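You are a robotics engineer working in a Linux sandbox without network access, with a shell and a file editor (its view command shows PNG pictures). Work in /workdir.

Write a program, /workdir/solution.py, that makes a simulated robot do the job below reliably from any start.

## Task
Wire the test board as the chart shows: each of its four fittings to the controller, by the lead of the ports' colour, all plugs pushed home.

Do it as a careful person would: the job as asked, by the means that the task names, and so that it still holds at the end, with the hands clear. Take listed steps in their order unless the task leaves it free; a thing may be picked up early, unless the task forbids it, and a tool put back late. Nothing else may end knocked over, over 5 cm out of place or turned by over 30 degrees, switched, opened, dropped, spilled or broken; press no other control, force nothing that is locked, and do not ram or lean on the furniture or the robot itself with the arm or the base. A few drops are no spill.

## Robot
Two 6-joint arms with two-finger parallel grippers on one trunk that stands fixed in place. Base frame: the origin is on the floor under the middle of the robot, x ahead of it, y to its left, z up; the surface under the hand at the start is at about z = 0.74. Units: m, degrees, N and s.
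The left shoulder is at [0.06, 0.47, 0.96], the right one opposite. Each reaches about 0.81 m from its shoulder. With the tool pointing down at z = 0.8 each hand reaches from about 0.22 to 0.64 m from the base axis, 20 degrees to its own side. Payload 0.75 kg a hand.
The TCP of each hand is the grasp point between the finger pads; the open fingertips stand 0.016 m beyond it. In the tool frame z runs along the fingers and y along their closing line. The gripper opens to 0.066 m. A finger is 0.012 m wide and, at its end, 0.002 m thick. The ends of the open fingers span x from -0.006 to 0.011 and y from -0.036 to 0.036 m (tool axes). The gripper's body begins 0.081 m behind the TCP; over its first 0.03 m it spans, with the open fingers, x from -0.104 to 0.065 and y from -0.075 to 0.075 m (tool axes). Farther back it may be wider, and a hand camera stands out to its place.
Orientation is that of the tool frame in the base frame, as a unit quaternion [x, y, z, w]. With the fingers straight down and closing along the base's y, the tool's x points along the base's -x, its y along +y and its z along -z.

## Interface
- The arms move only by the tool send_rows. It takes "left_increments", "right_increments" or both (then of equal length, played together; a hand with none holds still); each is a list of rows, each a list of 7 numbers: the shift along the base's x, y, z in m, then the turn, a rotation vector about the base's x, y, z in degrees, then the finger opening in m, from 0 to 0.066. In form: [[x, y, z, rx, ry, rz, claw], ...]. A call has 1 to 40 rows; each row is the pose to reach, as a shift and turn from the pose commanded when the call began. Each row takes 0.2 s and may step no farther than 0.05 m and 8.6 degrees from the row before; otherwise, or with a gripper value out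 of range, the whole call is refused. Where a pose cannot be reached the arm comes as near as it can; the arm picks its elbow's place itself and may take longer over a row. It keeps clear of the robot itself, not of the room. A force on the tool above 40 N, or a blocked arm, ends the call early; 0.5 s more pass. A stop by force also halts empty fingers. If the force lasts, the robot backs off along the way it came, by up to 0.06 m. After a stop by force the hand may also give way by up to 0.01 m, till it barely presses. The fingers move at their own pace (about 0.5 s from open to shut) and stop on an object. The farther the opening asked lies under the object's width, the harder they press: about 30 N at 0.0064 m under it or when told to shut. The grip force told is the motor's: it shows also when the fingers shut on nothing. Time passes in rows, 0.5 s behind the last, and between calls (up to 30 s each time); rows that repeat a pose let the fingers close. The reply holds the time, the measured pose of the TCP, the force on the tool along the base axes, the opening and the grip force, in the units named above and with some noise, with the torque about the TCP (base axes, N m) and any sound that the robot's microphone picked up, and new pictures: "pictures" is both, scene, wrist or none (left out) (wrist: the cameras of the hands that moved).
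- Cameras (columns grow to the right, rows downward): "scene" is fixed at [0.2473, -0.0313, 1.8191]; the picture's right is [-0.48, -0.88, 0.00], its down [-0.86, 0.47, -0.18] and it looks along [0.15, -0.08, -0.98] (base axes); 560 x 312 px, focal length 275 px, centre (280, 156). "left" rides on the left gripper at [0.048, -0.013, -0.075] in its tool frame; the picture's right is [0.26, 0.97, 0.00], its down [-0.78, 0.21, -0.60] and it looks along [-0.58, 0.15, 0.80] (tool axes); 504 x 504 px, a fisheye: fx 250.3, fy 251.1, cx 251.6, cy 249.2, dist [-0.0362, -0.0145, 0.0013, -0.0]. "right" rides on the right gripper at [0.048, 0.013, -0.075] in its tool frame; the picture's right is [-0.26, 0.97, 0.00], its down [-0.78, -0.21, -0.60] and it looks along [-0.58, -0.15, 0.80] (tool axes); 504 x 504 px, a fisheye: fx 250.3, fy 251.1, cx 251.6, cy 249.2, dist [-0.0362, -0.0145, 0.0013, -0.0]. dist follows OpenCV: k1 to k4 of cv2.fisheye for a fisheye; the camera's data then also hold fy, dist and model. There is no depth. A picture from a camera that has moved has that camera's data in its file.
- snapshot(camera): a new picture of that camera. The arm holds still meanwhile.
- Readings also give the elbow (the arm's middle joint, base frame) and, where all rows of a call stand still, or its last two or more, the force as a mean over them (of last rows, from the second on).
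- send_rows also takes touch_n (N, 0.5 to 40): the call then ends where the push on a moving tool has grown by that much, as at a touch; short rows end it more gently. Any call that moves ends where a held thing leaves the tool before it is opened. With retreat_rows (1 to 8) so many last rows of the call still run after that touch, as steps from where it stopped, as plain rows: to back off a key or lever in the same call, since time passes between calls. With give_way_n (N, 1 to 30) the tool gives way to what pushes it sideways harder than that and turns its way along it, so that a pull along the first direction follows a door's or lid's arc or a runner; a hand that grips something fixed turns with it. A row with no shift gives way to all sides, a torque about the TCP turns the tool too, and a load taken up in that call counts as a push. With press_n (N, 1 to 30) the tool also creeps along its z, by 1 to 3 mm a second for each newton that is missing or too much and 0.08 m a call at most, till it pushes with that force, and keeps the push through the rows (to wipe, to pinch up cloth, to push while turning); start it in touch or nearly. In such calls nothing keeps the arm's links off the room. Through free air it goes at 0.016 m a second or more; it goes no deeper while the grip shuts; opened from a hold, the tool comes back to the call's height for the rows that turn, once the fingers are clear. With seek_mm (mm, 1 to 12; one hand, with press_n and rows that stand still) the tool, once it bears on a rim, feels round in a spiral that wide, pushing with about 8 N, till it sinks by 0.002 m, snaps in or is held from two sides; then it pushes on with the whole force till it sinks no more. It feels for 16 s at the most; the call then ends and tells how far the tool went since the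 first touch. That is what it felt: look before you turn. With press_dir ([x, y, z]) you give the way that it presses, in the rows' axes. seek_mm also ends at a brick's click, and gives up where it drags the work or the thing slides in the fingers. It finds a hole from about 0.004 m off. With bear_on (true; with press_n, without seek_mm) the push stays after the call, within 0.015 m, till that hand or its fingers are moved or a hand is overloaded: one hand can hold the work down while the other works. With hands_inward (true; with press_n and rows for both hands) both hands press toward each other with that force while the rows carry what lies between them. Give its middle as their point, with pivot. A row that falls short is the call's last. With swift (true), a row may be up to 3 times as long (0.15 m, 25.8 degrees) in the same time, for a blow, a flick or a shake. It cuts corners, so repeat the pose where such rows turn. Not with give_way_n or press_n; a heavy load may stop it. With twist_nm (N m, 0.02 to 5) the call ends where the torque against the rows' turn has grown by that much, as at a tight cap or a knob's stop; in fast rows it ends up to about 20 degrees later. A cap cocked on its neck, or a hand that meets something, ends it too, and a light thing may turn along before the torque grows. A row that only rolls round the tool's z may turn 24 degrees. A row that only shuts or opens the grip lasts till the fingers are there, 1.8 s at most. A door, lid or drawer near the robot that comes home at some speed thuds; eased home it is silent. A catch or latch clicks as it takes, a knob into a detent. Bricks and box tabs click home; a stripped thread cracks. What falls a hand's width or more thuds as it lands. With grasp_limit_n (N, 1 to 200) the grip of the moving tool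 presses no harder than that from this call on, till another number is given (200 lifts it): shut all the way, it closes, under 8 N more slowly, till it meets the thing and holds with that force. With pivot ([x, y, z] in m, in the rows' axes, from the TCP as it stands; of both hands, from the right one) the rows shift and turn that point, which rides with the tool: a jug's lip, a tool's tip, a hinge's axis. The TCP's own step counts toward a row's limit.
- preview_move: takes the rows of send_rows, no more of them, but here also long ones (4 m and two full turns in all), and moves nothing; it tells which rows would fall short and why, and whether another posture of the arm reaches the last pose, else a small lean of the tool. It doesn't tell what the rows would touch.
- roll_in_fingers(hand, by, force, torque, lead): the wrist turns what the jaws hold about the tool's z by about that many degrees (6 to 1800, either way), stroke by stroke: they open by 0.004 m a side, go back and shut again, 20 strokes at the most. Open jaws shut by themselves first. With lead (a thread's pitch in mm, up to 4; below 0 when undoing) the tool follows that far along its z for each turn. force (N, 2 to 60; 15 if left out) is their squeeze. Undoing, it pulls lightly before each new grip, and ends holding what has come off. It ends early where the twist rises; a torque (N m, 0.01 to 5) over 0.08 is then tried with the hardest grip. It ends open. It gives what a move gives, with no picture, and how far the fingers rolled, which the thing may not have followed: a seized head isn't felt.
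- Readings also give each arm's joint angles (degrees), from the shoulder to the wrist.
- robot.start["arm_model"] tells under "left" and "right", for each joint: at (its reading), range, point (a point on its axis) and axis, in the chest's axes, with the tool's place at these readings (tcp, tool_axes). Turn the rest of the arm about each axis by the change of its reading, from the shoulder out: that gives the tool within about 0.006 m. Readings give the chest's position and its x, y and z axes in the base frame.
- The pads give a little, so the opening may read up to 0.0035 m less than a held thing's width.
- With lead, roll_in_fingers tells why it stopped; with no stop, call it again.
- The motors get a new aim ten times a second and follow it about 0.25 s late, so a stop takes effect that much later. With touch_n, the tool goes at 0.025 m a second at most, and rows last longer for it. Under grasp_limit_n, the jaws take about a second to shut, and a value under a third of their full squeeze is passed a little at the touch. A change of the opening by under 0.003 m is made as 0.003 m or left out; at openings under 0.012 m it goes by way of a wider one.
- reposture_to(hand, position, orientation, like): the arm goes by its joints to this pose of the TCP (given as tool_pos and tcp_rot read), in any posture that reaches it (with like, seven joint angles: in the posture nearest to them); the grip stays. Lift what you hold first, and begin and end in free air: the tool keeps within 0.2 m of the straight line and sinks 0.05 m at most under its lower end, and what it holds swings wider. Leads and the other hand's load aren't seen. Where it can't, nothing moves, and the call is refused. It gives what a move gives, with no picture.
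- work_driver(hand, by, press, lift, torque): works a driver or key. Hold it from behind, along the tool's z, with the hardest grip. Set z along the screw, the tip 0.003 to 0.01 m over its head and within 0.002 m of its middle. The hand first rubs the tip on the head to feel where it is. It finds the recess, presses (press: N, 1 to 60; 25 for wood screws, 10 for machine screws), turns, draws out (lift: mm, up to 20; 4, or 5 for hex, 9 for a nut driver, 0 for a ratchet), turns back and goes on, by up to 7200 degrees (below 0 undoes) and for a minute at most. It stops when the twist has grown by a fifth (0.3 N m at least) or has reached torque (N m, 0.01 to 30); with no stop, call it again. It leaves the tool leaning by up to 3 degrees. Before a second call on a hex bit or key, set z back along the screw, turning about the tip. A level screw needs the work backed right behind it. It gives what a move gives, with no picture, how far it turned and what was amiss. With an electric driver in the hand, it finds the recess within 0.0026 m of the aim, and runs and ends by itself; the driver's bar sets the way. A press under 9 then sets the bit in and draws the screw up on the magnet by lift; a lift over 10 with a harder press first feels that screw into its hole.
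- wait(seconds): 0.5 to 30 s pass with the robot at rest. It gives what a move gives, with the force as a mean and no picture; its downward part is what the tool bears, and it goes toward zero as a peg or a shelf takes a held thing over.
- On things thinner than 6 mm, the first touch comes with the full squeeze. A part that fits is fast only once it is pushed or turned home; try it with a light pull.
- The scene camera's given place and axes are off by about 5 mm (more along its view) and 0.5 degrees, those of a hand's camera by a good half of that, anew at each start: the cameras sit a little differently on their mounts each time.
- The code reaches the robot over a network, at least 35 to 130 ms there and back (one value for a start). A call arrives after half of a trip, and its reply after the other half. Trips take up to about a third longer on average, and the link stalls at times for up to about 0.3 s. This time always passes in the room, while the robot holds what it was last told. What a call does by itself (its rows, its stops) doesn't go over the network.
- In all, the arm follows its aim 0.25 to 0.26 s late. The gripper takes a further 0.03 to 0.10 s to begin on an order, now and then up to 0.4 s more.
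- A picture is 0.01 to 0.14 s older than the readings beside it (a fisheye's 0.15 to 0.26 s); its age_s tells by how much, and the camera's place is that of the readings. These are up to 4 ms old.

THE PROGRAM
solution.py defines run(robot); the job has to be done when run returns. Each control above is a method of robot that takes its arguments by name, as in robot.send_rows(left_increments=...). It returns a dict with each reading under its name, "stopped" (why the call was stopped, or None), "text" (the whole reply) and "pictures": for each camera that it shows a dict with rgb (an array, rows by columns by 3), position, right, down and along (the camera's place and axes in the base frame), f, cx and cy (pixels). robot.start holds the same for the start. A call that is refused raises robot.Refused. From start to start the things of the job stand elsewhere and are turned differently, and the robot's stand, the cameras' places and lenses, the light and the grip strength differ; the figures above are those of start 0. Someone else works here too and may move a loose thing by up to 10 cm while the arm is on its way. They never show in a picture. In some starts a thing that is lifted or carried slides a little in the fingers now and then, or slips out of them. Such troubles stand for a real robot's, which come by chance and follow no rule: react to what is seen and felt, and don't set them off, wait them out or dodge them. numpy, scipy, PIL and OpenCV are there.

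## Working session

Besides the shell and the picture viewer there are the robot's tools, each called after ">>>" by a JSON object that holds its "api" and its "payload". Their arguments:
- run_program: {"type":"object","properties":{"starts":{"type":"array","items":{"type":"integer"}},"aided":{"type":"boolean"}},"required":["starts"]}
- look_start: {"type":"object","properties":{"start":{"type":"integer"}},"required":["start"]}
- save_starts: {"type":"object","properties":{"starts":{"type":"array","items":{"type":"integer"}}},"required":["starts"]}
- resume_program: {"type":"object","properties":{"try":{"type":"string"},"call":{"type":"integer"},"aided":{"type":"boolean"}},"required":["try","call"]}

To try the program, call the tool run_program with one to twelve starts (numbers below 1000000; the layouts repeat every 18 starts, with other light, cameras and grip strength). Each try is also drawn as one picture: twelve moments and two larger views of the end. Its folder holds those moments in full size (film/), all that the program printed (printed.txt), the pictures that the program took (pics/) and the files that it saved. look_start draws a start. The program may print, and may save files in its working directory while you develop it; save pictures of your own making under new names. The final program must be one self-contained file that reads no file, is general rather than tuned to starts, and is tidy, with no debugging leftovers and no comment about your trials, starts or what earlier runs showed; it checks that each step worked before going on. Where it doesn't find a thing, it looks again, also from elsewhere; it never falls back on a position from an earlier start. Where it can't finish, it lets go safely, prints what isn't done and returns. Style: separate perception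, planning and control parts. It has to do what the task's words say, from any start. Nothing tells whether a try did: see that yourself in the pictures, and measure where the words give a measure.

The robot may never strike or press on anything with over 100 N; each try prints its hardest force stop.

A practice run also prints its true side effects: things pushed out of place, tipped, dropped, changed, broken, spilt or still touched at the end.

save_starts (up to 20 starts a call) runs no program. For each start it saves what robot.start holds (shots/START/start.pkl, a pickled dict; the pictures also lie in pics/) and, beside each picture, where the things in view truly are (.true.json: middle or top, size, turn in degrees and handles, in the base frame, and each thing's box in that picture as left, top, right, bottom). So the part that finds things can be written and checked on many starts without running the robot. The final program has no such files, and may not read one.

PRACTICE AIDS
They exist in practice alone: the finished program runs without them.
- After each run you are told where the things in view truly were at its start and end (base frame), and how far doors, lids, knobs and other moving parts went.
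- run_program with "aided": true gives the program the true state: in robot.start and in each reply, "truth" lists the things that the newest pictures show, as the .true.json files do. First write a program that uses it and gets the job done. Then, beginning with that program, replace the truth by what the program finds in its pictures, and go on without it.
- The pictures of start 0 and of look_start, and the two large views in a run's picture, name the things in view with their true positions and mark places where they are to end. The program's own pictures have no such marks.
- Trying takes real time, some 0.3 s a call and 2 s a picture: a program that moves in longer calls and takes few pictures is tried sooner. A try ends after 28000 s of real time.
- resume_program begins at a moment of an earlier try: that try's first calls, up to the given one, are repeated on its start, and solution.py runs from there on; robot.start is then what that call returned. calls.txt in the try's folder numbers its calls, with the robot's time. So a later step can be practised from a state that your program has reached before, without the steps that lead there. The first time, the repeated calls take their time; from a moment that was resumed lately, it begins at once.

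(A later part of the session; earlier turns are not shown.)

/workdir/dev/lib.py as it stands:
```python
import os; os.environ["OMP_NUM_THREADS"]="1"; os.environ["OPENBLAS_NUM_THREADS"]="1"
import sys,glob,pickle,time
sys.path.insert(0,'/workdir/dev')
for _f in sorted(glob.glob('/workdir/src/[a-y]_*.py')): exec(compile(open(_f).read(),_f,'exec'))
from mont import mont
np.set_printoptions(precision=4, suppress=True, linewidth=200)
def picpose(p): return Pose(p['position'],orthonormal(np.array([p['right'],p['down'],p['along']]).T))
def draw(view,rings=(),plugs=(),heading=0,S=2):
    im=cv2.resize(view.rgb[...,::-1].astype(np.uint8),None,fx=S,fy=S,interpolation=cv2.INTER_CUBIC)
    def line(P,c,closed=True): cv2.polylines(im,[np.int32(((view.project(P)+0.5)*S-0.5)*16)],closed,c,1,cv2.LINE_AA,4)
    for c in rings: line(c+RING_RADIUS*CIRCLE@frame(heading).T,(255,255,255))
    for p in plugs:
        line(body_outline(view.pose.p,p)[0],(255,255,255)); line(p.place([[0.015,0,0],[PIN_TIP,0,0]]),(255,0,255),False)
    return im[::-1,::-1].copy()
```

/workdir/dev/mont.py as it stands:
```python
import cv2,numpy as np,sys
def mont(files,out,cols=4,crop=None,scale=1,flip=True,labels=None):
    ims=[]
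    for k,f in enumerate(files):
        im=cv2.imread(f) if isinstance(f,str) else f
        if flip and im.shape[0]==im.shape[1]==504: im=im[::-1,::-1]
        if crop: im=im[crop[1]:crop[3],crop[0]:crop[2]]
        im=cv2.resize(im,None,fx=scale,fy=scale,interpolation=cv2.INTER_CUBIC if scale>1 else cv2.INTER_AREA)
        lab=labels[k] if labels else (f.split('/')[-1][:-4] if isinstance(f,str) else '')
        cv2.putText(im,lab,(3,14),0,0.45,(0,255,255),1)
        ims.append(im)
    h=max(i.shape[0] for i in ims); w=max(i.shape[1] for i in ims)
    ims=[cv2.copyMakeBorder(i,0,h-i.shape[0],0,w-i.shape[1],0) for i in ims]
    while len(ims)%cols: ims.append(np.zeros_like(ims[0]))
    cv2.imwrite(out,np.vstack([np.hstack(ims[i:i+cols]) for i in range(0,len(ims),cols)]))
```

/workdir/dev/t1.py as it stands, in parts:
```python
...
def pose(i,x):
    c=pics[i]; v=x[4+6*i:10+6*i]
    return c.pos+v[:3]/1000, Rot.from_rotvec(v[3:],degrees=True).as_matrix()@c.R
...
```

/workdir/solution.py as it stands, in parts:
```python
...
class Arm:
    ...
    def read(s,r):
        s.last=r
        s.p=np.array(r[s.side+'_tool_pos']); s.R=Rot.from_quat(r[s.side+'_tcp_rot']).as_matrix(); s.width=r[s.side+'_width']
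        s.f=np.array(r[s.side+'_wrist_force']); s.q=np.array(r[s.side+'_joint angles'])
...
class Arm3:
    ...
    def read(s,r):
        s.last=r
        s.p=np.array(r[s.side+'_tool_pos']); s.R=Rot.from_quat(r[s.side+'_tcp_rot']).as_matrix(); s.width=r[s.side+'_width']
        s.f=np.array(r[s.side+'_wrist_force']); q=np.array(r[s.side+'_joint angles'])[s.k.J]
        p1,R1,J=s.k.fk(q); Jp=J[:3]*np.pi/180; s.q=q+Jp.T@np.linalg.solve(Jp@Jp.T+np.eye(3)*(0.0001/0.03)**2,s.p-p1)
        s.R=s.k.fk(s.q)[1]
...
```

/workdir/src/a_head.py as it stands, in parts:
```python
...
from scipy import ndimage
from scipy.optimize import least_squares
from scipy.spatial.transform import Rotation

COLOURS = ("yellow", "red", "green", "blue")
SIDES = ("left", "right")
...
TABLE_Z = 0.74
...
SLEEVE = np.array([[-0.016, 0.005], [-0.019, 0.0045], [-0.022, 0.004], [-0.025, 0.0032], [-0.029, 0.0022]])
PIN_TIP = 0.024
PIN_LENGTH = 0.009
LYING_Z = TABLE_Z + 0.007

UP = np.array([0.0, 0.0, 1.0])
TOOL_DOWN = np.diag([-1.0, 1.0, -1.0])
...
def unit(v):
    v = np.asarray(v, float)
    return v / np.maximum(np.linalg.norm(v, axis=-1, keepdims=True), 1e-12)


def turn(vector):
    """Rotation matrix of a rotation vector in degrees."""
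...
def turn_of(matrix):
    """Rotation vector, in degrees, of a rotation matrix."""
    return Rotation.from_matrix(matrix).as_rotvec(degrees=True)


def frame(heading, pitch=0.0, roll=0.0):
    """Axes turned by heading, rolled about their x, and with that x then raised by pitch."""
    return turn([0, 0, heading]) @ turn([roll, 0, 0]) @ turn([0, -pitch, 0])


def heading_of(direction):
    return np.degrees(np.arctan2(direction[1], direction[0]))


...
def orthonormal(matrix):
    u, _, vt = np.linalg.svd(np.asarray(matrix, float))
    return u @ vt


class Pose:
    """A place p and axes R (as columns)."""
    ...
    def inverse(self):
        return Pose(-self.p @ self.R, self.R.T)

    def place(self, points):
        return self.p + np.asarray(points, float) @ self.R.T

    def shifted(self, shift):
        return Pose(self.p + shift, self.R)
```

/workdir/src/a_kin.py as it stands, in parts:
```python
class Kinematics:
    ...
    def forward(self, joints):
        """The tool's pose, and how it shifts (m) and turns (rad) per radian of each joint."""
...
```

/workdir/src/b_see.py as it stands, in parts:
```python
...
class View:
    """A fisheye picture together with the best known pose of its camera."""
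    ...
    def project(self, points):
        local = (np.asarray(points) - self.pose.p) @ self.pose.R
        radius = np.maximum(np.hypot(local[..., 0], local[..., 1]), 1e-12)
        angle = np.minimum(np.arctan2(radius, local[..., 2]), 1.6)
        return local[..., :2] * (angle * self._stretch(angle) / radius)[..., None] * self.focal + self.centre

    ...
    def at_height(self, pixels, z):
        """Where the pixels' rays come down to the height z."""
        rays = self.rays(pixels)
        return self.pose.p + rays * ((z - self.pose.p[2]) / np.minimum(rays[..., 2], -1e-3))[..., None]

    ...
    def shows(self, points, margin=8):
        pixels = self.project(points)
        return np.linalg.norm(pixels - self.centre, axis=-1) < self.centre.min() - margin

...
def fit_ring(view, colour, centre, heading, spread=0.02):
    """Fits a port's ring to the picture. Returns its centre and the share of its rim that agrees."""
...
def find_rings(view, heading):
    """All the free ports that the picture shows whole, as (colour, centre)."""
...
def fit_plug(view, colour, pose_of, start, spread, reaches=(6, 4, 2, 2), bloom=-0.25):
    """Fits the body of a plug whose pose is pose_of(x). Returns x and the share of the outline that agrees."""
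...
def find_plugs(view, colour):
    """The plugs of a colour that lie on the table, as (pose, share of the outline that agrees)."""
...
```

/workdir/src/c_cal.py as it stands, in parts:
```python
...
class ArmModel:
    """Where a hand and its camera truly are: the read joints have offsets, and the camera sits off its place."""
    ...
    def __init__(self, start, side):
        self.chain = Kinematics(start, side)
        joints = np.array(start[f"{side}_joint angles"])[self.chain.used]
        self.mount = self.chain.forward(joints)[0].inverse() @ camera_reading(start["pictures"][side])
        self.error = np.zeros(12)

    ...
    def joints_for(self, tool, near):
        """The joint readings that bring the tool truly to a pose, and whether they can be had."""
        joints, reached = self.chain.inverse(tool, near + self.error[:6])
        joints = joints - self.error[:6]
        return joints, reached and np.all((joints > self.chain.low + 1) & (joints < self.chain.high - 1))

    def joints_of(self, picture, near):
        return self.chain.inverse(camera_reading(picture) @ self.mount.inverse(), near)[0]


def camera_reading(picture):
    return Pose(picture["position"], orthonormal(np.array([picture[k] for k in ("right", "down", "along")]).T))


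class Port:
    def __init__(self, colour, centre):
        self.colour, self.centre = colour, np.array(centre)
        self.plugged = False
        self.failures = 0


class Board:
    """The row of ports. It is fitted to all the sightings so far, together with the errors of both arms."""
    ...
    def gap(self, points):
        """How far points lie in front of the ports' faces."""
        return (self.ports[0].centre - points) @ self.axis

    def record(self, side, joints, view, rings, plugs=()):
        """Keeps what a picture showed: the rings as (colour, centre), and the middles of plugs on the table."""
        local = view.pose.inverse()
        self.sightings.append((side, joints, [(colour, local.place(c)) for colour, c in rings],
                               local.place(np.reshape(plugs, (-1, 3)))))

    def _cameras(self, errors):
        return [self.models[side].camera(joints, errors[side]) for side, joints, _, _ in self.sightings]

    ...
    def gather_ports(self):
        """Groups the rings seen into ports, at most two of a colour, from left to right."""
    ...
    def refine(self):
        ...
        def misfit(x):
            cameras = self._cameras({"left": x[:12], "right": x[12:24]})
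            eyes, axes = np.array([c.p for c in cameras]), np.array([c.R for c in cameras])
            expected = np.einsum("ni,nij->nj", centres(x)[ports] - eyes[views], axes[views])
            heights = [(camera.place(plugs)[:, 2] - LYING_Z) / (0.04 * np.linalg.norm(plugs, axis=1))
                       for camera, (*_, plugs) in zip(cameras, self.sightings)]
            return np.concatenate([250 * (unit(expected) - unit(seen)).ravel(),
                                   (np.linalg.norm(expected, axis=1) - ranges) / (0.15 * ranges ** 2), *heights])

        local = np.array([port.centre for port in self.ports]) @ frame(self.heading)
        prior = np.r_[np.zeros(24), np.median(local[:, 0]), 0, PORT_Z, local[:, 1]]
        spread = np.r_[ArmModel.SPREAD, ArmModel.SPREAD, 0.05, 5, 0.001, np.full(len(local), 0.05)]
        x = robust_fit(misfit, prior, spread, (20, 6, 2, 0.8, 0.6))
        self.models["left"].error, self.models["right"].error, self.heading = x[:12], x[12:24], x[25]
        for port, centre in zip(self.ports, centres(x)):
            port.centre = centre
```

```bash
cd /workdir; python3 - <<'E'
s=open('src/c_cal.py').read()
a=s.index("    def joints_of"); b=s.index("class Port")
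s=s[:a].rstrip()+"\n\n\n"+s[b:]
s=s.replace('''        self.mount = self.chain.forward(joints)[0].inverse() @ camera_reading(start["pictures"][side])
''','''        picture = start["pictures"][side]
        camera = Pose(picture["position"], orthonormal(np.array([picture[k] for k in ("right", "down", "along")]).T))
        self.mount = self.chain.forward(joints)[0].inverse() @ camera
''')
a=s.index("    def record"); b=s.index("    def _cameras")
s=s[:a]+'''    def seat(self, port, standoff=-PIN_LENGTH, roll=0.0):
        """The pose of a plug in line with a port, its tip so far in front of the face."""
        return Pose(port.centre - (PIN_TIP + standoff) * self.axis, frame(self.heading, 0, roll))

    def record(self, side, joints, view):
        """Keeps the rings that a picture shows."""
        local = view.pose.inverse()
        rings = [(colour, local.place(centre)) for colour, centre in find_rings(view, self.heading)]
        if rings:
            self.sightings.append((side, joints, rings))

'''+s[b:]
s=s.replace("for side, joints, _, _ in self.sightings","for side, joints, _ in self.sightings")
a=s.index("            heights = "); b=s.index("        local = np.array([port.centre")
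s=s[:a]+'''            return np.r_[250 * (unit(expected) - unit(seen)).ravel(),
                         (np.linalg.norm(expected, axis=1) - ranges) / (0.15 * ranges ** 2)]

'''+s[b:]
s=s.replace("        self.plugged = False\n","        self.plugged = False\n        self.roll = 0.0\n")
open('src/c_cal.py','w').write(s)
s=open('src/a_head.py').read()
s=s.replace("from scipy.optimize import least_squares\n","").replace("PIN_TIP = 0.024","PIN_TIP = 0.0245").replace("LYING_Z =","CORD_LENGTH = 0.39\nFITTINGS_TOP = TABLE_Z + 0.125\nLYING_Z =")
open('src/a_head.py','w').write(s)
s=open('src/b_see.py').read()
s+='''
def nudged(plug, x):
    """The plug shifted by x[:3] and turned by x[3:], along its own axes."""
    return plug @ Pose(x[:3], turn(x[3:]))


def track_plug(view, colour, expected, spread, bloom=-0.25):
    """Fits a plug near an expected pose; spread tells how far it may be off along and about its own axes."""
    x, share = fit_plug(view, colour, lambda x: nudged(expected, x), np.zeros(6), spread, (8, 5, 3, 2, 2), bloom)
    return nudged(expected, x), share

'''
open('src/b_see.py','w').write(s)
E
cat > src/d_plan.py <<'E'

# ---------------------------------------------------------------- planning

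TIP_HEIGHT = 0.0115  # the TCP stands this far above the middle of a plug when the fingertips touch the table
HAND_HULL = np.array([[x, y, -0.081] for x in (-0.104, 0.065) for y in (-0.075, 0.075)]
                     + [[0.065, y, -0.065] for y in (-0.03, 0.03)])
PITCHES = (15, 20, 25, 30, 35, 40)
HOME_JOINTS = np.array([40.0, 25, 75, 0, 55, 40])


class Grip:
    """How the hand stands to a plug that it takes: pitched forward, and a little rolled or swung."""

    def __init__(self, pitch, roll=0.0, swing=0.0):
        self.pitch, self.roll, self.swing = pitch, roll, swing

    def tool(self, plug):
        R = frame(heading_of(plug.R[:, 0]) + self.swing, self.pitch, self.roll) @ TOOL_DOWN
        return Pose(plug.p + R[:, 2] * TIP_HEIGHT / R[2, 2], R)

    def held(self):
        """The plug in the tool's frame, once the shut fingers have squared it."""
        origin = Pose(np.zeros(3), np.eye(3))
        return Grip(self.pitch).tool(origin).inverse()


def posture_cost(model, board, tool):
    """How awkward a pose is for an arm: stretched, with a straight wrist or close to things. inf: impossible."""
    hull = tool.place(HAND_HULL)
    room = min(np.min(np.maximum(board.gap(hull), hull[:, 2] - FITTINGS_TOP)), hull[:, 2].min() - TABLE_Z - 0.01)
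    wrist = tool.p - 0.2 * tool.R[:, 2] - model.chain.points[1]
    if room < 0 or np.linalg.norm(wrist) > 0.62:
        return np.inf
    joints, reached = model.joints_for(tool, HOME_JOINTS)
    if not reached or joints[1] > 66 or joints[2] < 25 or joints[4] < 12:
        return np.inf
    return (max(0, joints[1] - 50) / 8) ** 2 + (max(0, 30 - joints[4]) / 8) ** 2 + (max(0, 0.012 - room) / 0.006) ** 2


def best_grips(model, board, plug, pitches=PITCHES):
    """For each pitch that can take the plug, the least cost and its grip."""
    grips = {}
    for pitch in pitches:
        best = np.inf
        for extra, roll, swing in sorted(((roll / 6) ** 2 + (swing / 8) ** 2, roll, swing)
                                         for roll in (0, -7, 7, -14, 14) for swing in (0, -12, 12)):
            if extra < best:
                grip = Grip(pitch, roll, swing)
                cost = extra + posture_cost(model, board, grip.tool(plug))
                if cost < best:
                    best, grips[pitch] = cost, (cost, grip)
    return grips


def best_roll(model, board, port, held):
    """The least cost of seating a held plug, and the roll about its round pin that it takes."""
    best = (np.inf, 0.0)
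    for roll in (0, -8, 8, -16, 16, -24, 24):
        extra = (roll / 14) ** 2
        if extra < best[0]:
            poses = [board.seat(port, standoff, roll) @ held.inverse() for standoff in (-PIN_LENGTH - 0.01, 0.02)]
            best = min(best, (extra + max(posture_cost(model, board, pose) for pose in poses), roll))
    return best


def plan_transfer(models, board, plug, port):
    """The least cost of bringing a plug to a port in one go, with the arm and the grip."""
    best = (np.inf, None, None)
    for side, model in models.items():
        for pitch, (cost, grip) in best_grips(model, board, plug).items():
            cost += ((pitch - 27) / 12) ** 2
            if cost < best[0]:
                cost += best_roll(model, board, port, grip.held())[0]
                if cost < best[0]:
                    best = (cost, side, grip)
    return best


def cord_course(one, other):
    """Points along the likely course of the cord between two plugs."""
    first, last = one.place([-0.026, 0, 0]), other.place([-0.026, 0, 0])
    t = np.linspace(0, 1, 40)[:, None]
    for bow in np.arange(0.02, 0.4, 0.02):
        course = ((1 - t) ** 3 * first + 3 * (1 - t) ** 2 * t * (first - bow * one.R[:, 0])
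                  + 3 * (1 - t) * t ** 2 * (last - bow * other.R[:, 0]) + t ** 3 * last)
        if np.linalg.norm(np.diff(course, axis=0), axis=1).sum() > CORD_LENGTH:
            break
    return course


def rank_transfers(board, loose):
    """The (plug, port) pairs still to do, those first whose cord covers no other plug and drags none."""
    ranked = []
    for colour in COLOURS:
        ports = [port for port in board.ports if port.colour == colour]
        free = [port for port in ports if not port.plugged]
        plugs = sorted(loose[colour], key=lambda plug: -plug.p[1])
        others = np.array([plug.p for c in COLOURS if c != colour for plug in loose[c]]).reshape(-1, 3)
        for (i, plug), (j, port) in itertools.product(enumerate(plugs), enumerate(free)):
            ends = [p for p in plugs if p is not plug] + [board.seat(p) for p in ports if p.plugged] + [plug]
            seat = board.seat(port)
            course = cord_course(seat, ends[0])
            gaps = np.linalg.norm(others[:, None, :2] - course[:, :2], axis=-1).min(1)
            cost = 3 * np.exp(-(gaps / 0.03) ** 2).sum() + 2 * port.failures
            if len(free) == 2:
                cost += 10 * (i != j and len(plugs) == 2) + (np.linalg.norm(seat.p - ends[0].p) / 0.22) ** 2
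            ranked.append((cost, plug, port))
    return [pair[1:] for pair in sorted(ranked, key=lambda pair: pair[0])]

E
cat > src/e_arm.py <<'E'

# ---------------------------------------------------------------- control

class Setback(Exception):
    """A step did not work; the job goes on from a fresh look."""


class Arm:
    """Moves one hand to true poses, making up for the friction and the softness of its joints."""

    FRICTION = np.array([0.3, 0.72, 0.5, 0.17, 0.15, 0.2])  # degrees by which a moving joint trails its command
    STIFFNESS = np.array([80, 80, 80, 50, 80, 50.0])  # N m per radian

    def __init__(self, robot, side):
        self.robot, self.side = robot, side
        self.sign = 1 if side == "left" else -1
        self.model = ArmModel(robot.start, side)
        self.lag = np.zeros(6)
        self._read(robot.start)
        self.opening = self.width

    def _read(self, reply):
        joints = np.array(reply[f"{self.side}_joint angles"])[self.model.chain.used]
        tool, slope = self.model.chain.forward(joints)
        shift = np.radians(slope[:3])
        rounding = np.linalg.solve(shift @ shift.T + 1e-5 * np.eye(3), reply[f"{self.side}_tool_pos"] - tool.p)
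        self.joints = joints + shift.T @ rounding
        self.width = reply[f"{self.side}_width"]
        self.heard = str(reply.get("heard") or "")
        self.stopped = reply["stopped"]

    @property
    def tool(self):
        return self.model.tool(self.joints)

    def _send(self, rows, **options):
        rows = [[float(v) for v in row] + [float(self.opening)] for row in rows]
        self._read(self.robot.send_rows(**{f"{self.side}_increments": rows}, **options))

    def move(self, goal, opening=None, step=0.03, force=None, touching=False):
        """Goes straight to a pose. With a force, the command leads by as much as that push bends the arm."""
        chain = self.model.chain
        target, reached = self.model.joints_for(goal, self.joints)
        if not reached:
            raise Setback(f"the {self.side} hand does not reach {goal.p.round(3)}")
        if opening is not None:
            self.opening = opening
        travel, bend = target - self.joints, np.zeros(6)
        if force is not None:
            slope = chain.forward(target)[1]
            travel = np.degrees(np.linalg.solve(slope, np.r_[0.002 * unit(force), 0, 0, 0]))
            bend = np.degrees(slope[:3].T @ force / self.STIFFNESS)
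        way = np.clip(travel / 0.06, -1, 1)
        lag = self.FRICTION * way + 0.5 * (1 - np.abs(way)) * np.clip(self.lag, -self.FRICTION, self.FRICTION)
        first, last = self.joints + lag, target + lag + bend
        command, begin, end = (chain.forward(q)[0] for q in (self.joints + self.lag, first, last))
        turns = [chain.forward(first + share * (last - first))[0].R for share in np.linspace(0, 1, 9)]
        fastest = 8 * max(np.linalg.norm(turn_of(b @ a.T)) for a, b in zip(turns, turns[1:]))
        count = int(np.clip(np.ceil(max(np.linalg.norm(end.p - begin.p) / step, fastest / 6)), 2, 38))
        rows = [np.r_[begin.p + share * (end.p - begin.p) - command.p,
                      turn_of(chain.forward(first + share * (last - first))[0].R @ command.R.T)]
                for share in np.arange(1, count + 1) / count]
        before = self.joints
        self._send(rows + rows[-1:])
        self.lag = last - self.joints
        if self.stopped:
            self.lag = np.zeros(6)
            raise Setback(f"the {self.side} hand was stopped: {self.stopped}")
        if force is None and not touching:
            moved = self.joints - before
            self.lag = np.where(np.abs(moved) > 0.2, 0.3 * self.lag + 0.7 * self.FRICTION * np.sign(moved), self.lag)
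            self.lag = np.clip(self.lag, -1.2 * self.FRICTION, 1.2 * self.FRICTION)

    def settle(self, goal, tolerance=0.0006, **options):
        """Goes to a pose in free air and corrects until the readings agree."""
        for _ in range(4):
            self.move(goal, **options)
            if np.linalg.norm(self.tool.p - goal.p) < tolerance:
                break

    def relax(self):
        """Takes the command back to where the hand stands, so that it no longer pushes."""
        command, here = (self.model.chain.forward(q)[0] for q in (self.joints + self.lag, self.joints))
        row = np.r_[here.p - command.p, turn_of(here.R @ command.R.T)]
        before = self.joints
        self._send([row / 3, 2 * row / 3, row, row])
        self.lag = before - self.joints

    def fingers(self, opening):
        self.opening = opening
        commanded = self.joints + self.lag
        self._send([np.zeros(6)] * 4)
        self.lag = commanded - self.joints

    def feel_for_hole(self, axis, force):
        """Presses along the axis and feels round for the hole."""
        self._send([np.zeros(6)] * 2, press_n=force, press_dir=[float(v) for v in axis], seek_mm=5)
        self.lag = np.zeros(6)

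    def look(self):
        picture = self.robot.snapshot(camera=self.side)["pictures"][self.side]
        return View(picture, self.model.camera(self.joints, self.model.error))

E
cat > src/f_job.py <<'E'

# ---------------------------------------------------------------- the job

# Where a hand looks from: x, y (toward its own side), z, heading (toward its own side), pitch.
SURVEY = [(0.36, 0.36, 0.92, 0, 15), (0.38, 0.24, 0.87, 20, 18), (0.36, 0.15, 0.93, -20, 14),
          (0.38, 0.06, 0.87, 15, 25), (0.35, -0.03, 0.90, -10, 25)]
CLOSER_SURVEY = [(0.40, y, 0.85, 0, 22) for y in (0.42, 0.33, 0.24, 0.15, 0.06)] + [(0.39, -0.02, 0.85, -5, 30)]
PARKED = (0.28, 0.42, 0.97, 0, 10)
TRAVEL_Z = TABLE_Z + 0.095
OPENING = 0.030


class Job:
    def __init__(self, robot):
        self.arms = {side: Arm(robot, side) for side in SIDES}
        self.models = {side: arm.model for side, arm in self.arms.items()}
        self.board = Board(self.models)
        self.loose = {colour: [] for colour in COLOURS}
        self.parked = set()

    # ------------------------------------------------------------ getting about

    @staticmethod
    def station(arm, x, y, z, heading, pitch):
        return Pose([x, arm.sign * y, z], frame(arm.sign * heading, pitch) @ TOOL_DOWN)

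    @staticmethod
    def rise(arm):
        tool = arm.tool
        if tool.p[2] < TRAVEL_Z - 0.015:
            arm.move(Pose([*(tool.p - 0.02 * tool.R[:, 2])[:2], TRAVEL_Z], tool.R), step=0.015)

    def park(self, arm):
        if arm.side not in self.parked:
            self.rise(arm)
            arm.move(self.station(arm, *PARKED))
            self.parked.add(arm.side)

    def use(self, side):
        """The arm of that side, with the other one out of its way."""
        for arm in self.arms.values():
            if arm.side != side:
                self.park(arm)
        self.parked.discard(side)
        return self.arms[side]

    def look(self, arm):
        view = arm.look()
        self.board.record(arm.side, arm.joints, view)
        return view

    # ------------------------------------------------------------ finding things

    def note_plugs(self, view, colours=COLOURS):
        """Takes the loose plugs that a picture shows into the map, the nearest last."""
        for colour in colours:
            found = [plug for plug, _ in find_plugs(view, colour)]
            for plug in sorted(found, key=lambda plug: -np.linalg.norm(plug.p - view.pose.p)):
                distance = np.linalg.norm(plug.p - view.pose.p)
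                if distance > 0.33 or abs(plug.p[2] - LYING_Z) > 0.012 + 0.04 * distance:
                    continue
                plug = Pose(view.at_height(view.project(plug.p), LYING_Z), plug.R)
                if self.board.gap(plug.p) > 0.005:
                    kept = [p for p in self.loose[colour] if np.linalg.norm(p.p - plug.p) > 0.018]
                    self.loose[colour] = kept + [plug]
            free = sum(port.colour == colour and not port.plugged for port in self.board.ports)
            self.loose[colour] = self.loose[colour][-free:] if free else []

    def survey(self):
        """Finds the eight ports, learns the arms' errors from them, and maps the plugs."""
        views = []
        for stations in (SURVEY, CLOSER_SURVEY):
            for side in SIDES:
                arm = self.use(side)
                for station in stations:
                    arm.move(self.station(arm, *station))
                    views.append((arm.model, arm.joints, self.look(arm)))
            self.board.gather_ports()
            if len(self.board.ports) == 2 * len(COLOURS):
                break
        if not self.board.ports:
            raise Setback("no port is to be seen")
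        self.board.refine()
        for model, joints, view in views:
            view.pose = model.camera(joints, model.error)
            self.note_plugs(view)

    def search(self):
        """Looks over the table again until a loose plug is known for every free port."""
        for side, station in itertools.product(SIDES, SURVEY):
            if sum(map(len, self.loose.values())) == sum(not port.plugged for port in self.board.ports):
                return
            arm = self.use(side)
            self.rise(arm)
            arm.move(self.station(arm, *station))
            self.note_plugs(self.look(arm))

    # ------------------------------------------------------------ one plug

    def pick(self, arm, colour, plug, grip):
        """Takes a plug off the table and returns its pose in the tool's frame."""
        self.rise(arm)
        arm.move(grip.tool(plug).shifted(0.075 * UP - 0.015 * plug.R[:, 0]), OPENING)
        self.loose[colour].remove(plug)
        view = self.look(arm)
        self.note_plugs(view)
        same = [p for p in self.loose[colour]
                if np.linalg.norm(p.p - plug.p) < 0.02 and p.R[:, 0] @ plug.R[:, 0] > np.cos(np.radians(15))]
        if not same:
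            return None
        plug = same[0]
        spread = [0.003, 0.003, 0.003, 1, 1, 5]
        for height in (0.025, 0.0):
            if height:
                arm.settle(grip.tool(plug).shifted(height * UP), 0.0015, step=0.02)
            else:
                arm.move(grip.tool(plug).shifted(-0.001 * UP), step=0.006, touching=True)
            plug, share = track_plug(arm.look(), colour, plug, spread)
            note("pick", height, share, arm=arm, colour=colour, plug=plug)
            if share < 0.5:
                raise Setback(f"the {colour} plug is no longer where it was")
        self.loose[colour].remove(same[0])
        lying = arm.tool.inverse() @ plug
        arm.fingers(0)
        if not 0.0115 < arm.width < 0.015:
            raise Setback(f"the fingers shut to {arm.width:.4f} m, which is not a plug")
        held = Pose(lying.p * [1, 0, 1], grip.held().R @ turn([0, turn_of(grip.held().R.T @ lying.R)[1], 0]))
        note("held", (lying.p * 1000).round(1), turn_of(grip.held().R.T @ lying.R).round(1), arm.width)
        return held

    def measure_held(self, arm, view, colour, held):
        if arm.width < 0.01:
            raise Setback(f"the {colour} plug slipped out of the fingers")
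        plug, share = track_plug(view, colour, arm.tool @ held, [0.0015, 0.0015, 0.0015, 0.5, 2, 0.5], 0.0)
        note("inhand", share, (held.inverse() @ arm.tool.inverse() @ plug).p.round(4) * 1000,
             turn_of((held.inverse() @ arm.tool.inverse() @ plug).R).round(1), arm=arm, colour=colour, plug=plug, view=view)
        if share < 0.5:
            raise Setback(f"the {colour} plug does not sit in the fingers as it should")
        return arm.tool.inverse() @ plug

    def insert(self, arm, port, held):
        """Carries the held plug to its port and pushes it home."""
        board, colour = self.board, port.colour
        cost, roll = best_roll(arm.model, board, port, held)
        if cost == np.inf:
            raise Setback(f"the {arm.side} hand cannot seat the {colour} plug as it holds it")
        tool = arm.tool
        back = max(0.01, 0.08 - board.gap(tool.p))
        arm.move(Pose([*(tool.p - back * board.axis)[:2], TRAVEL_Z - 0.01], tool.R), step=0.015)
        arm.move((board.seat(port, 0.05, roll) @ held.inverse()).shifted(0.035 * UP), step=0.02)
        hole = Port(colour, port.centre)
        for attempt in range(3):
            for standoff in (0.022, 0.012):
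                arm.settle(board.seat(hole, standoff, roll) @ held.inverse(), 0.001, step=0.015)
                view = arm.look()
                held = self.measure_held(arm, view, colour, held)
                centre, share = fit_ring(view, colour, hole.centre, board.heading, 0.002)
                note("ring", share, ((centre - port.centre) * 1000).round(1), hole=centre)
                if share > 0.4:
                    hole.centre = centre

            def offset():
                return (arm.tool @ held).place([PIN_TIP, 0, 0]) - hole.centre

            arm.settle(board.seat(hole, 0.004, roll) @ held.inverse(), 0.0005, step=0.004)
            note("before", (offset() * 1000).round(1), arm=arm, colour=colour, plug=arm.tool @ held)
            arm.move(board.seat(hole, -0.004, roll) @ held.inverse(), step=0.002, touching=True)
            note("enter", (offset() * 1000).round(1), arm.heard, arm=arm, colour=colour, plug=arm.tool @ held)
            arm.move(board.seat(hole, -0.005, roll) @ held.inverse(), step=0.002, force=4 * board.axis)
            note("enter4", (offset() * 1000).round(1), arm.heard)
            if offset() @ board.axis > 0.0025:
                arm.move(board.seat(hole, -PIN_LENGTH, roll) @ held.inverse(), step=0.004, force=18 * board.axis)
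            else:
                arm.feel_for_hole(board.axis, 18)
            note("push", (offset() * 1000).round(1), arm.heard, arm=arm, colour=colour, plug=arm.tool @ held)
            if "snap" in arm.heard:
                port.plugged, port.roll = True, roll
                return
        raise Setback(f"the {colour} plug does not go in")

    def let_go(self, arm):
        arm.relax()
        arm.fingers(OPENING)
        tool = arm.tool
        arm.move(tool.shifted(-0.03 * tool.R[:, 2]), step=0.01, touching=True)
        self.rise(arm)

    def transfer(self):
        self.board.refine()
        for plug, port in rank_transfers(self.board, self.loose):
            cost, side, grip = plan_transfer(self.models, self.board, plug, port)
            if side:
                break
        else:
            raise Setback("no plug can be brought to its port")
        note("PLAN", port.colour, plug.p.round(3), round(heading_of(plug.R[:, 0])), "to", port.centre.round(3), side,
             vars(grip), round(cost, 1))
        arm = self.use(side)
        try:
            held = self.pick(arm, port.colour, plug, grip)
            if held:
                self.insert(arm, port, held)
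        except Setback:
            port.failures += 1
            raise
        finally:
            if arm.opening == 0:
                self.let_go(arm)

    def wire(self):
        self.survey()
        for _ in range(20):
            if all(port.plugged for port in self.board.ports):
                break
            try:
                if not any(self.loose.values()):
                    self.search()
                self.transfer()
            except Setback as setback:
                print("setback:", setback)
        for arm in self.arms.values():
            self.park(arm)
        print("not plugged:", [port.colour for port in self.board.ports if not port.plugged])


def run(robot):
    Job(robot).wire()
E
cat > src/z_dev.py <<'E'


import pickle as _pk
np.set_printoptions(precision=3, suppress=True, linewidth=200)
_LOG = []; _ST = {}
def note(tag, *a, arm=None, colour=None, plug=None, view=None, hole=None):
    extra = ''
    rec = dict(tag=tag, a=a, n=_ST['n'])
    if plug is not None:
        rec.update(side=arm.side, colour=colour, plug=(plug.p, plug.R), tool=(arm.tool.p, arm.tool.R), truth=_ST.get('truth'), joints=arm.joints)
        T = [t for t in _ST.get('truth') or [] if t['name'] == colour + ' plug']
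        if T:
            t = min(T, key=lambda t: np.linalg.norm(plug.p - t['centre']))
            extra = 'true %s yaw %s tilt %s est-true %s' % (t['centre'], t['yaw'] + 90, t['tilt'], ((plug.p - t['centre']) * 1000).round(1))
    if view is not None: rec.update(cam=(view.pose.p, view.pose.R), pic=_ST['pic'])
    if hole is not None: rec.update(hole=hole)
    _LOG.append(rec)
    _ST['out'].write(' '.join(['%d' % _ST['n'], tag] + [str(round(x, 4) if isinstance(x, float) else x) for x in a] + [extra]) + '\n'); _ST['out'].flush()
class _Spy:
    def __init__(s, robot): s.r = robot; s.start = robot.start; s.Refused = robot.Refused
    def __getattr__(s, name):
        def call(**kw):
            r = getattr(s.r, name)(**kw); _ST['n'] += 1
            if r.get('truth'): _ST['truth'] = r['truth']
            for p in r.get('pictures', {}).values(): _ST['pic'] = p
            _ST['calls'].append((name, kw, {k: v for k, v in r.items() if k not in ('pictures', 'truth', 'text')}))
            if 'pop' in str(r.get('heard')) or 'thud' in str(r.get('heard')): note('HEARD', r.get('heard'))
            return r
        return call
_run = run
def run(robot):
    _ST.update(n=0, out=open('notes.txt', 'w'), calls=[])
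    try: _run(_Spy(robot))
    finally: _pk.dump((_LOG, _ST['calls']), open('log.pkl', 'wb'))
E
cat > build.sh <<'E'
cd /workdir; cat src/a_head.py src/a_kin.py src/[b-f]_*.py src/z_dev.py > solution.py; python3 -c "import ast;ast.parse(open('/workdir/solution.py').read())"
E
sed -i "s#sorted(glob.glob('/workdir/src/\[a-y\]_\*.py'))#sorted(glob.glob('/workdir/src/[a-y]_*.py'))#" dev/lib.py; sh build.sh; wc -l solution.py
```

```text
1005 solution.py
```

>>> {"api": "run_program", "payload": {"starts": [1], "aided": true}}

```text
start 1: the program ran to its end; ended at 745 s after 501 calls; force stops 5, the hardest at 40 N; side effects: none; picture: runs/011_start1/film.png
truly, at the start (base frame, m): red lead middle [0.36, 0.094, 0.743]; red plug middle [0.472, 0.132, 0.747], turned -86.0 degrees; red plug middle [0.476, 0.072, 0.747], turned -86.0 degrees; yellow lead middle [0.352, 0.202, 0.743]; yellow plug middle [0.442, 0.279, 0.747], turned -64.0 degrees; yellow plug middle [0.468, 0.225, 0.747], turned -64.0 degrees; blue lead middle [0.387, -0.114, 0.743]; blue plug middle [0.496, -0.16, 0.747], turned -98.0 degrees; blue plug middle [0.505, -0.101, 0.747], turned -98.0 degrees; green lead middle [0.297, -0.018, 0.743]; green plug middle [0.416, -0.019, 0.747], turned -76.0 degrees; green plug middle [0.402, 0.039, 0.747], turned -76.0 degrees; wiring chart middle [0.766, -0.047, 0.873], turned -88.0 degrees
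truly, at the end (base frame, m): red lead middle [0.437, 0.223, 0.765]; red plug middle [0.529, 0.36, 0.779], turned -89.0 degrees; red plug middle [0.523, 0.085, 0.777], turned -91.0 degrees; yellow lead middle [0.418, 0.197, 0.759]; yellow plug middle [0.529, 0.25, 0.78], turned -90.0 degrees; yellow plug middle [0.529, 0.135, 0.779], turned -90.0 degrees; blue lead middle [0.419, -0.079, 0.758]; blue plug middle [0.529, -0.13, 0.779], turned -90.0 degrees; blue plug middle [0.529, -0.015, 0.779], turned -90.0 degrees; green lead middle [0.439, -0.099, 0.765]; green plug middle [0.525, -0.239, 0.779], turned -93.0 degrees; green plug middle [0.529, 0.035, 0.779], turned -90.0 degrees; brown box lid flap middle [0.425, 0.633, 0.741], turned to 0.0 degrees (shut 90.0, open 0.0); brown box lid middle [0.425, 0.734, 0.741], turned to 0.0 degrees (shut 90.0, open 0.0)
truly, parts that move: brown box lid flap turns from 90 (shut) to 0 (open) degrees: 0 at the start, 0 to 0 on the way, 0 at the end; brown box right lid wing turns from 90 (shut) to 0 (open) degrees: 0 at the start, 0 to 0 on the way, 0 at the end; brown box lid turns from 90 (shut) to 0 (open) degrees: 0 at the start, 0 to 0 on the way, 0 at the end; brown box left lid wing turns from 90 (shut) to 0 (open) degrees: 0 at the start, 0 to 0 on the way, 0 at the end
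setback: the left hand was stopped: stopped in row 18 (left hand): the force on the tool passed its limit at 40 N (the readings are from after the stop); the commanded pose is now the measured one
setback: the left hand was stopped: stopped in row 20 (left hand): the force on the tool passed its limit at 40 N (the readings are from after the stop); the commanded pose is now the measured one
setback: the right hand was stopped: stopped in row 18 (right hand): the force on the tool passed its limit at 40 N (the readings are from after the stop); the commanded pose is now the measured one
setback: no plug can be brought to its port
setback: no plug can be brought to its port
setback: no plug can be brought to its port
setback: no plug can be brought to its port
setback: no plug can be brought to its port
setback: no plug can be brought to its port
setback: no plug can be brought to its port
setback: no plug can be brought to its port
setback: no plug can be brought to its port
setback: no plug can be brought to its port
setback: no plug can be brought to its port
not plugged: ['yellow', 'red', 'green']
```

```bash
cd /workdir; cut -c1-170 runs/011_start1/notes.txt | head -130
```

```text
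22 PLAN blue [ 0.508 -0.164  0.747] -10 to [ 0.556 -0.134  0.779] right {'pitch': 30, 'roll': 0, 'swing': 0} 0.1 
27 pick 0.025 1.0 true [0.496, -0.16, 0.747] yaw -8.0 tilt 90 est-true [ 8.6 -4.  -0. ]
29 pick 0.0 1.0 true [0.496, -0.16, 0.747] yaw -8.0 tilt 90 est-true [ 8.9 -4.5 -0.6]
30 held [ 0.8 -2.9 15.4] [-0.8 -1.  -0. ] 0.0129 
36 inhand 0.8182 [0.3 1.9 0.1] [-1.2  0.2 -1. ] true [0.502, -0.129, 0.78] yaw 0.0 tilt 91 est-true [ 8.9 -3.5 -0.5]
36 ring 0.6111 [-2.8  0.1 -0.1] 
41 inhand 0.8182 [-0.   0.   0.1] [-0.2 -0.3  0.2] true [0.506, -0.131, 0.778] yaw 2.0 tilt 90 est-true [ 9.6 -4.2 -0.9]
41 ring 0.5 [-0.1 -0.3 -1. ] 
45 before [-4.4 -0.  -0.3] true [0.518, -0.131, 0.779] yaw 1.0 tilt 90 est-true [ 9.3 -3.6 -1.3]
46 enter [-0.6  0.3 -0.1]  true [0.522, -0.13, 0.779] yaw 1.0 tilt 90 est-true [ 9.2 -4.2 -1. ]
47 enter4 [1.9 0.4 0. ]  
48 push [ 7.3  0.5 -1. ] snap true [0.529, -0.13, 0.779] yaw 0.0 tilt 90 est-true [10.  -4.  -1.2]
52 PLAN yellow [0.456 0.276 0.747] 26 to [0.557 0.246 0.779] left {'pitch': 25, 'roll': 0, 'swing': 0} 0.0 
57 pick 0.025 1.0 true [0.442, 0.279, 0.747] yaw 26.0 tilt 90 est-true [12.3 -3.   0.4]
59 pick 0.0 1.0 true [0.442, 0.279, 0.747] yaw 26.0 tilt 90 est-true [12.1 -1.8  0.1]
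60 held [-1.4 -0.1 13.3] [-0.6 -0.3 -0.2] 0.0129 
65 inhand 0.8209 [ 0.7 -2.1  2. ] [ 2.1 -1.4 -1.2] true [0.499, 0.247, 0.78] yaw -2.0 tilt 91 est-true [11.7 -2.3  0.7]
65 ring 0.7917 [-4.3  1.2  1.5] 
70 inhand 0.8333 [0.1 0.  0.3] [ 0.8 -3.6 -0.1] true [0.507, 0.248, 0.782] yaw 0.0 tilt 90 est-true [11.4 -0.9  0.4]
70 ring 0.6528 [-3.   1.9  1.1] 
72 before [-4.1 -0.2  0.4] true [0.514, 0.25, 0.78] yaw 0.0 tilt 86 est-true [11.6 -1.7  0.7]
73 enter [ 3.3  0.9 -0.7]  true [0.521, 0.251, 0.779] yaw 0.0 tilt 86 est-true [12.  -1.6  0.6]
74 enter4 [ 5.7 -0.2 -0.2]  
79 PLAN red [0.489 0.069 0.747] 4 to [0.557 0.08  0.779] left {'pitch': 30, 'roll': 0, 'swing': 0} 0.2 
85 pick 0.025 1.0 true [0.476, 0.072, 0.747] yaw 4.0 tilt 90 est-true [11.1 -2.4  0.9]
87 pick 0.0 1.0 true [0.476, 0.072, 0.747] yaw 4.0 tilt 90 est-true [11.  -2.   0.6]
88 held [-1.6 -0.9 12.7] [-0.3  0.5  0.7] 0.0129 
94 inhand 0.8182 [ 1.8 -1.9 -0.1] [ 1.2 -4.9 -0.4] true [0.499, 0.081, 0.779] yaw 0.0 tilt 92 est-true [12.7 -2.4 -0.6]
94 ring 0.75 [-2.9  1.8  0.6] 
99 inhand 0.8209 [0.2 0.  0.5] [ 0.9 -5.4 -0.3] true [0.504, 0.082, 0.781] yaw 0.0 tilt 88 est-true [12.6 -1.5 -0.5]
99 ring 0.75 [-2.7  2.3  0.8] 
103 before [-4.6  1.  -1.8] true [0.512, 0.085, 0.778] yaw 1.0 tilt 82 est-true [13.1 -1.2  0.2]
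104 enter [3.7 0.5 0.3]  true [0.52, 0.085, 0.78] yaw 1.0 tilt 82 est-true [13.5 -1.7  0.2]
105 enter4 [5.9 0.2 1.5]  
110 PLAN green [0.414 0.037 0.747] 13 to [0.555 0.032 0.779] left {'pitch': 30, 'roll': 0, 'swing': 0} 1.2 
115 pick 0.025 0.9552 true [0.402, 0.039, 0.747] yaw 14.0 tilt 90 est-true [10.3 -2.2 -0. ]
117 pick 0.0 0.9697 true [0.402, 0.039, 0.747] yaw 14.0 tilt 90 est-true [10.5 -2.3 -0.2]
118 held [ 2.9  0.3 15.2] [-0.8 -0.5 -0.2] 0.0129 
123 inhand 0.8507 [-0.2 -1.4  0.3] [0.4 1.4 0.8] true [0.498, 0.033, 0.78] yaw 0.0 tilt 89 est-true [10.4 -2.3  0.1]
123 ring 0.8194 [-2.4  0.9  1.4] 
128 inhand 0.8507 [ 0.  0. -0.] [-0.1 -0.4 -0.1] true [0.506, 0.034, 0.781] yaw 0.0 tilt 91 est-true [11.  -1.9  0.7]
128 ring 0.5833 [0.6 1.1 0.4] 
132 before [-3.1 -0.4  1.6] true [0.517, 0.035, 0.78] yaw -1.0 tilt 90 est-true [11.2 -2.5  1.1]
133 enter [ 0.4 -0.4 -1.9]  true [0.521, 0.035, 0.777] yaw -1.0 tilt 90 est-true [10.7 -2.5  0.8]
134 enter4 [ 3.  -0.2 -1.1]  
135 push [ 9.3 -1.3 -0.5] snap true [0.529, 0.035, 0.779] yaw 0.0 tilt 90 est-true [11.5 -3.7  0.2]
139 PLAN green [ 0.426 -0.022  0.747] 13 to [ 0.554 -0.244  0.779] right {'pitch': 25, 'roll': 0, 'swing': 0} 0.0 
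142 PLAN green [ 0.466 -0.055  0.747] -30 to [ 0.554 -0.244  0.779] right {'pitch': 25, 'roll': 0, 'swing': 0} 1.8 
149 pick 0.025 1.0 true [0.457, -0.052, 0.747] yaw -30.0 tilt 90 est-true [11.  -3.4 -0.6]
151 pick 0.0 1.0 true [0.457, -0.052, 0.747] yaw -30.0 tilt 90 est-true [11.  -3.  -0.6]
152 held [ 1.1  1.9 12.2] [-0.5  0.3 -0.5] 0.0129 
157 inhand 0.8485 [ 0.9  1.4 -0.1] [ 0.3 -1.7 -2.1] true [0.5, -0.239, 0.78] yaw -2.0 tilt 91 est-true [ 9.2 -3.2 -0.6]
157 ring 0.7083 [-2.7  0.3  1. ] 
161 inhand 0.8333 [0.  0.  0.3] [-0.4 -1.5  0.1] true [0.506, -0.24, 0.781] yaw 1.0 tilt 90 est-true [ 9.3 -2.8  0.1]
161 ring 0.7361 [-4.   0.4  1.7] 
164 before [-4.1 -0.1  0.3] true [0.513, -0.24, 0.781] yaw 0.0 tilt 88 est-true [ 8.7 -3.4  0.1]
165 enter [ 1.6  0.6 -0.3]  true [0.518, -0.239, 0.78] yaw 0.0 tilt 88 est-true [ 9.3 -3.6  0.6]
166 enter4 [ 4.9 -0.5 -0.3]  
171 PLAN blue [ 0.516 -0.104  0.747] -12 to [ 0.555 -0.018  0.779] right {'pitch': 35, 'roll': 0, 'swing': 0} 1.9 
176 pick 0.025 1.0 true [0.505, -0.101, 0.747] yaw -11.0 tilt 90 est-true [ 9.8 -2.7 -0.1]
178 pick 0.0 1.0 true [0.505, -0.101, 0.747] yaw -11.0 tilt 90 est-true [ 9.6 -2.8  0.2]
179 held [ 1.4  0.2 13.6] [-2.2 -0.  -0.6] 0.0129 
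186 inhand 0.8636 [0.6 1.5 0.5] [-0.3 -1.4 -1.5] true [0.499, -0.013, 0.781] yaw -1.0 tilt 91 est-true [10.8 -3.1 -0.8]
186 ring 0.625 [-0.5 -0.4 -0.2] 
191 inhand 0.8485 [ 0.1 -0.  -0.2] [-0.2 -0.3  0. ] true [0.507, -0.015, 0.781] yaw 0.0 tilt 90 est-true [11.  -3.5 -0.3]
191 ring 0.5278 [ 3.5 -0.7 -1. ] 
195 before [-3.5  0.4  0.6] true [0.52, -0.015, 0.779] yaw 1.0 tilt 90 est-true [10.6 -3.5 -0.4]
196 enter [-2.   1.   0.2]  true [0.521, -0.015, 0.779] yaw 0.0 tilt 89 est-true [11.1 -2.7 -0.6]
197 enter4 [1.1 0.6 0.7]  
198 push [ 6.6  0.4 -0.5] snap true [0.529, -0.015, 0.779] yaw 0.0 tilt 90 est-true [11.7 -3.3 -0.9]
202 PLAN red [0.484 0.128 0.747] 1 to [0.556 0.357 0.779] left {'pitch': 25, 'roll': 0, 'swing': 0} 0.5 
210 pick 0.025 1.0 true [0.473, 0.133, 0.747] yaw 2.0 tilt 90 est-true [ 9.  -3.   1.3]
212 pick 0.0 1.0 true [0.473, 0.133, 0.747] yaw 2.0 tilt 90 est-true [ 8.8 -2.9  1.2]
213 held [-0.9 -1.3 11.9] [-0.5  1.5 -0.1] 0.0129 
217 inhand 0.806 [ 1.5 -1.4 -0.2] [ 1.7  0.3 -0.9] true [0.502, 0.359, 0.779] yaw -2.0 tilt 91 est-true [ 9.5 -2.4  0.3]
217 ring 0.7222 [-3.7 -0.4  0.4] 
219 inhand 0.7612 [ 0.1 -0.   0.6] [ 1.3 -4.7 -0.4] true [0.507, 0.36, 0.779] yaw 0.0 tilt 92 est-true [ 9.7 -3.4  1.1]
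219 ring 0.5694 [-1.1  0.1  0.6] 
223 before [-4.8 -0.1 -0.2] true [0.516, 0.36, 0.778] yaw 0.0 tilt 87 est-true [10.1 -2.8  1.5]
224 enter [-0.  -0.6 -1.1]  true [0.52, 0.359, 0.778] yaw 0.0 tilt 86 est-true [10.8 -2.3  0.9]
225 enter4 [-0.1 -1.  -1.6]  
226 push [ 9.1 -0.  -0.4] snap true [0.529, 0.36, 0.779] yaw 1.0 tilt 89 est-true [10.9 -2.7  0.9]
230 PLAN yellow [0.479 0.222 0.747] 27 to [0.554 0.132 0.779] left {'pitch': 30, 'roll': 0, 'swing': 0} 0.1 
237 pick 0.025 1.0 true [0.469, 0.225, 0.747] yaw 27.0 tilt 90 est-true [ 9.1 -2.1  0.6]
239 pick 0.0 1.0 true [0.469, 0.225, 0.747] yaw 27.0 tilt 90 est-true [ 9.3 -1.9  0.5]
240 held [-0.6  1.1 14.2] [-0.7  0.1  0.4] 0.0129 
247 inhand 0.803 [ 0.3 -0.9  0.7] [ 1.7 -1.5 -0.7] true [0.499, 0.133, 0.78] yaw 0.0 tilt 91 est-true [ 9.2 -1.9  0.5]
247 ring 0.75 [-1.6  0.6  0.8] 
249 inhand 0.8333 [-0.4 -0.   0.3] [0.9 0.3 0.3] true [0.507, 0.135, 0.78] yaw 0.0 tilt 89 est-true [ 9.2 -2.1  0.9]
249 ring 0.5139 [ 1.5  1.1 -0.3] 
252 before [-4.1  0.  -0.1] true [0.518, 0.135, 0.778] yaw 0.0 tilt 90 est-true [ 9.3 -1.9  0.7]
253 enter [ 0.5 -0.5  0.8]  true [0.522, 0.135, 0.779] yaw 0.0 tilt 89 est-true [ 9.9 -2.4  0.9]
254 enter4 [ 2.5 -0.4  0.8]  
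255 push [ 7.7 -0.4  0.2] snap true [0.529, 0.135, 0.779] yaw 0.0 tilt 90 est-true [10.1 -2.2  0.6]
```

```bash
cd /workdir; cat > dev/v1.py <<'E'
from lib import *
LOG,C=pickle.load(open('runs/011_start1/log.pkl','rb'))
for e in LOG:
    if e['tag']=='enter':
        s=e['side']
        for n in (e['n'],e['n']+1,e['n']+2):
            nm,kw,r=C[n-1]; rows=kw[s+'_increments']; print(e['colour'],n,len(rows),(np.array(rows[-1][:3])*1000).round(0),np.round(rows[-1][3:6],1),r[s+'_wrist_force'],r[s+'_moment'],r.get('heard'),r[s+'_joint angles'] if n==e['n'] else '')
ims=[];lab=[]
for e in LOG:
    if e['tag']=='inhand' and len(ims)<10:
        v=View(e['pic'],Pose(*e['cam'])); im=draw(v,[],[Pose(*e['plug'])],0,4); u=((503-v.project(e['plug'][0]))*4).astype(int)
        ims.append(im[u[1]-300:u[1]+180,u[0]-180:u[0]+180].copy()); lab.append(str(e['n']))
mont(ims,'tmp/m.png',cols=5,flip=False,labels=lab)
E
python3 dev/v1.py
```

```text
blue 46 6 [  5.  -3. -13.] [-1.   1.2 -0. ] [-12.5, -9.2, 5.2] [0.03, -0.09, -0.05] None [42.5, 43.0, 0.0, 81.5, -30.6, 38.3, 62.3]
blue 47 11 [12. -4.  8.] [ 0.6 -1.2 -0.6] [-19.6, -11.1, 3.4] [0.04, -0.03, -0.04] None 
blue 48 2 [0. 0. 0.] [0. 0. 0.] [-0.1, 0.5, 1.9] [0.06, -0.06, 0.05] snap 
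yellow 73 6 [10.  5. -2.] [-0.   0.1  0.8] [-7.2, 3.4, 0.9] [-0.04, -0.12, 0.02] None [28.2, 35.1, 0.0, 95.1, -13.5, 34.6, 45.0]
yellow 74 9 [12.  1.  9.] [-0.7 -1.7  0.3] [-12.9, 3.7, 1.1] [0.14, 0.26, 0.05] None 
yellow 75 18 [40.  6. 35.] [-2.2 -6.   1.2] [-3.2, 1.5, 2.5] [-0.09, -0.23, -0.06] snap 
red 104 6 [11.  3. -9.] [0.3 0.6 0.2] [-9.5, 7.4, 1.9] [-0.08, -0.08, 0.05] None [44.1, 51.6, 0.0, 61.9, -16.4, 54.0, 58.8]
red 105 10 [13.  6.  8.] [-0.6 -1.3  0.8] [-8.4, 3.6, 0.2] [0.12, 0.33, 0.01] None 
red 106 20 [45. 24. 29.] [-1.7 -4.6  2.8] [-4.2, 5.7, 1.5] [-0.14, -0.08, -0.01] None 
green 133 5 [10.  1. -4.] [-0.3  0.4  0.7] [-12.5, 11.5, 4.6] [-0.11, -0.1, 0.04] None [48.3, 53.5, 0.0, 61.6, -26.3, 43.4, 70.8]
green 134 12 [14.  7.  8.] [-0.5 -1.   0.9] [-15.2, 11.4, 3.0] [0.03, 0.1, 0.13] None 
green 135 22 [47. 29. 28.] [-1.6 -3.8  3.3] [-26.5, 8.6, -3.5] [0.17, 0.73, 0.07] snap 
green 165 5 [ 9. -4. -9.] [-0.3  0.8 -0.5] [-7.4, -4.1, 1.4] [0.07, -0.08, -0.01] None [30.4, 34.8, 0.0, 95.9, -19.2, 32.6, 42.0]
green 166 10 [11. -1.  9.] [ 0.7 -1.6 -0.3] [-13.4, -5.0, -0.7] [0.02, 0.05, -0.04] None 
green 167 18 [39. -7. 34.] [ 2.2 -5.6 -1.2] [-2.0, 0.1, 2.3] [0.1, -0.15, 0.01] None 
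blue 196 5 [ 10.  -3. -10.] [-0.5  0.6 -0.3] [-18.6, -16.7, 9.6] [0.09, -0.19, -0.15] None [50.5, 55.5, 0.0, 59.4, -30.2, 42.3, 69.2]
blue 197 13 [14. -8.  8.] [ 0.5 -1.  -1. ] [-18.6, -15.3, 4.8] [0.12, 0.04, -0.07] None 
blue 198 2 [0. 0. 0.] [0. 0. 0.] [2.2, 2.9, 3.3] [-0.01, -0.06, -0.07] snap 
red 224 6 [ 9.  4. -0.] [ 0.1  0.2 -0.1] [-16.0, 2.9, 7.7] [-0.04, -0.23, 0.05] None [18.8, 30.3, 0.0, 105.3, -26.3, 30.6, 45.5]
red 225 11 [11. -1.  9.] [-0.5 -1.8 -0. ] [-17.5, 1.4, 7.2] [0.08, 0.33, 0.15] None 
red 226 2 [0. 0. 0.] [0. 0. 0.] [-0.4, -0.7, 3.7] [0.08, -0.17, -0.05] snap 
yellow 253 5 [ 8.  5. -9.] [0.6 0.8 0.3] [-12.7, 9.3, 6.5] [-0.07, -0.14, 0.08] None [41.9, 43.2, 0.0, 81.7, -30.5, 38.0, 69.8]
yellow 254 10 [12.  4.  8.] [-0.6 -1.2  0.6] [-18.4, 10.9, 2.9] [-0.06, -0.04, 0.02] None 
yellow 255 2 [0. 0. 0.] [0. 0. 0.] [-1.9, 1.4, 2.8] [-0.14, -0.14, -0.08] snap 
```

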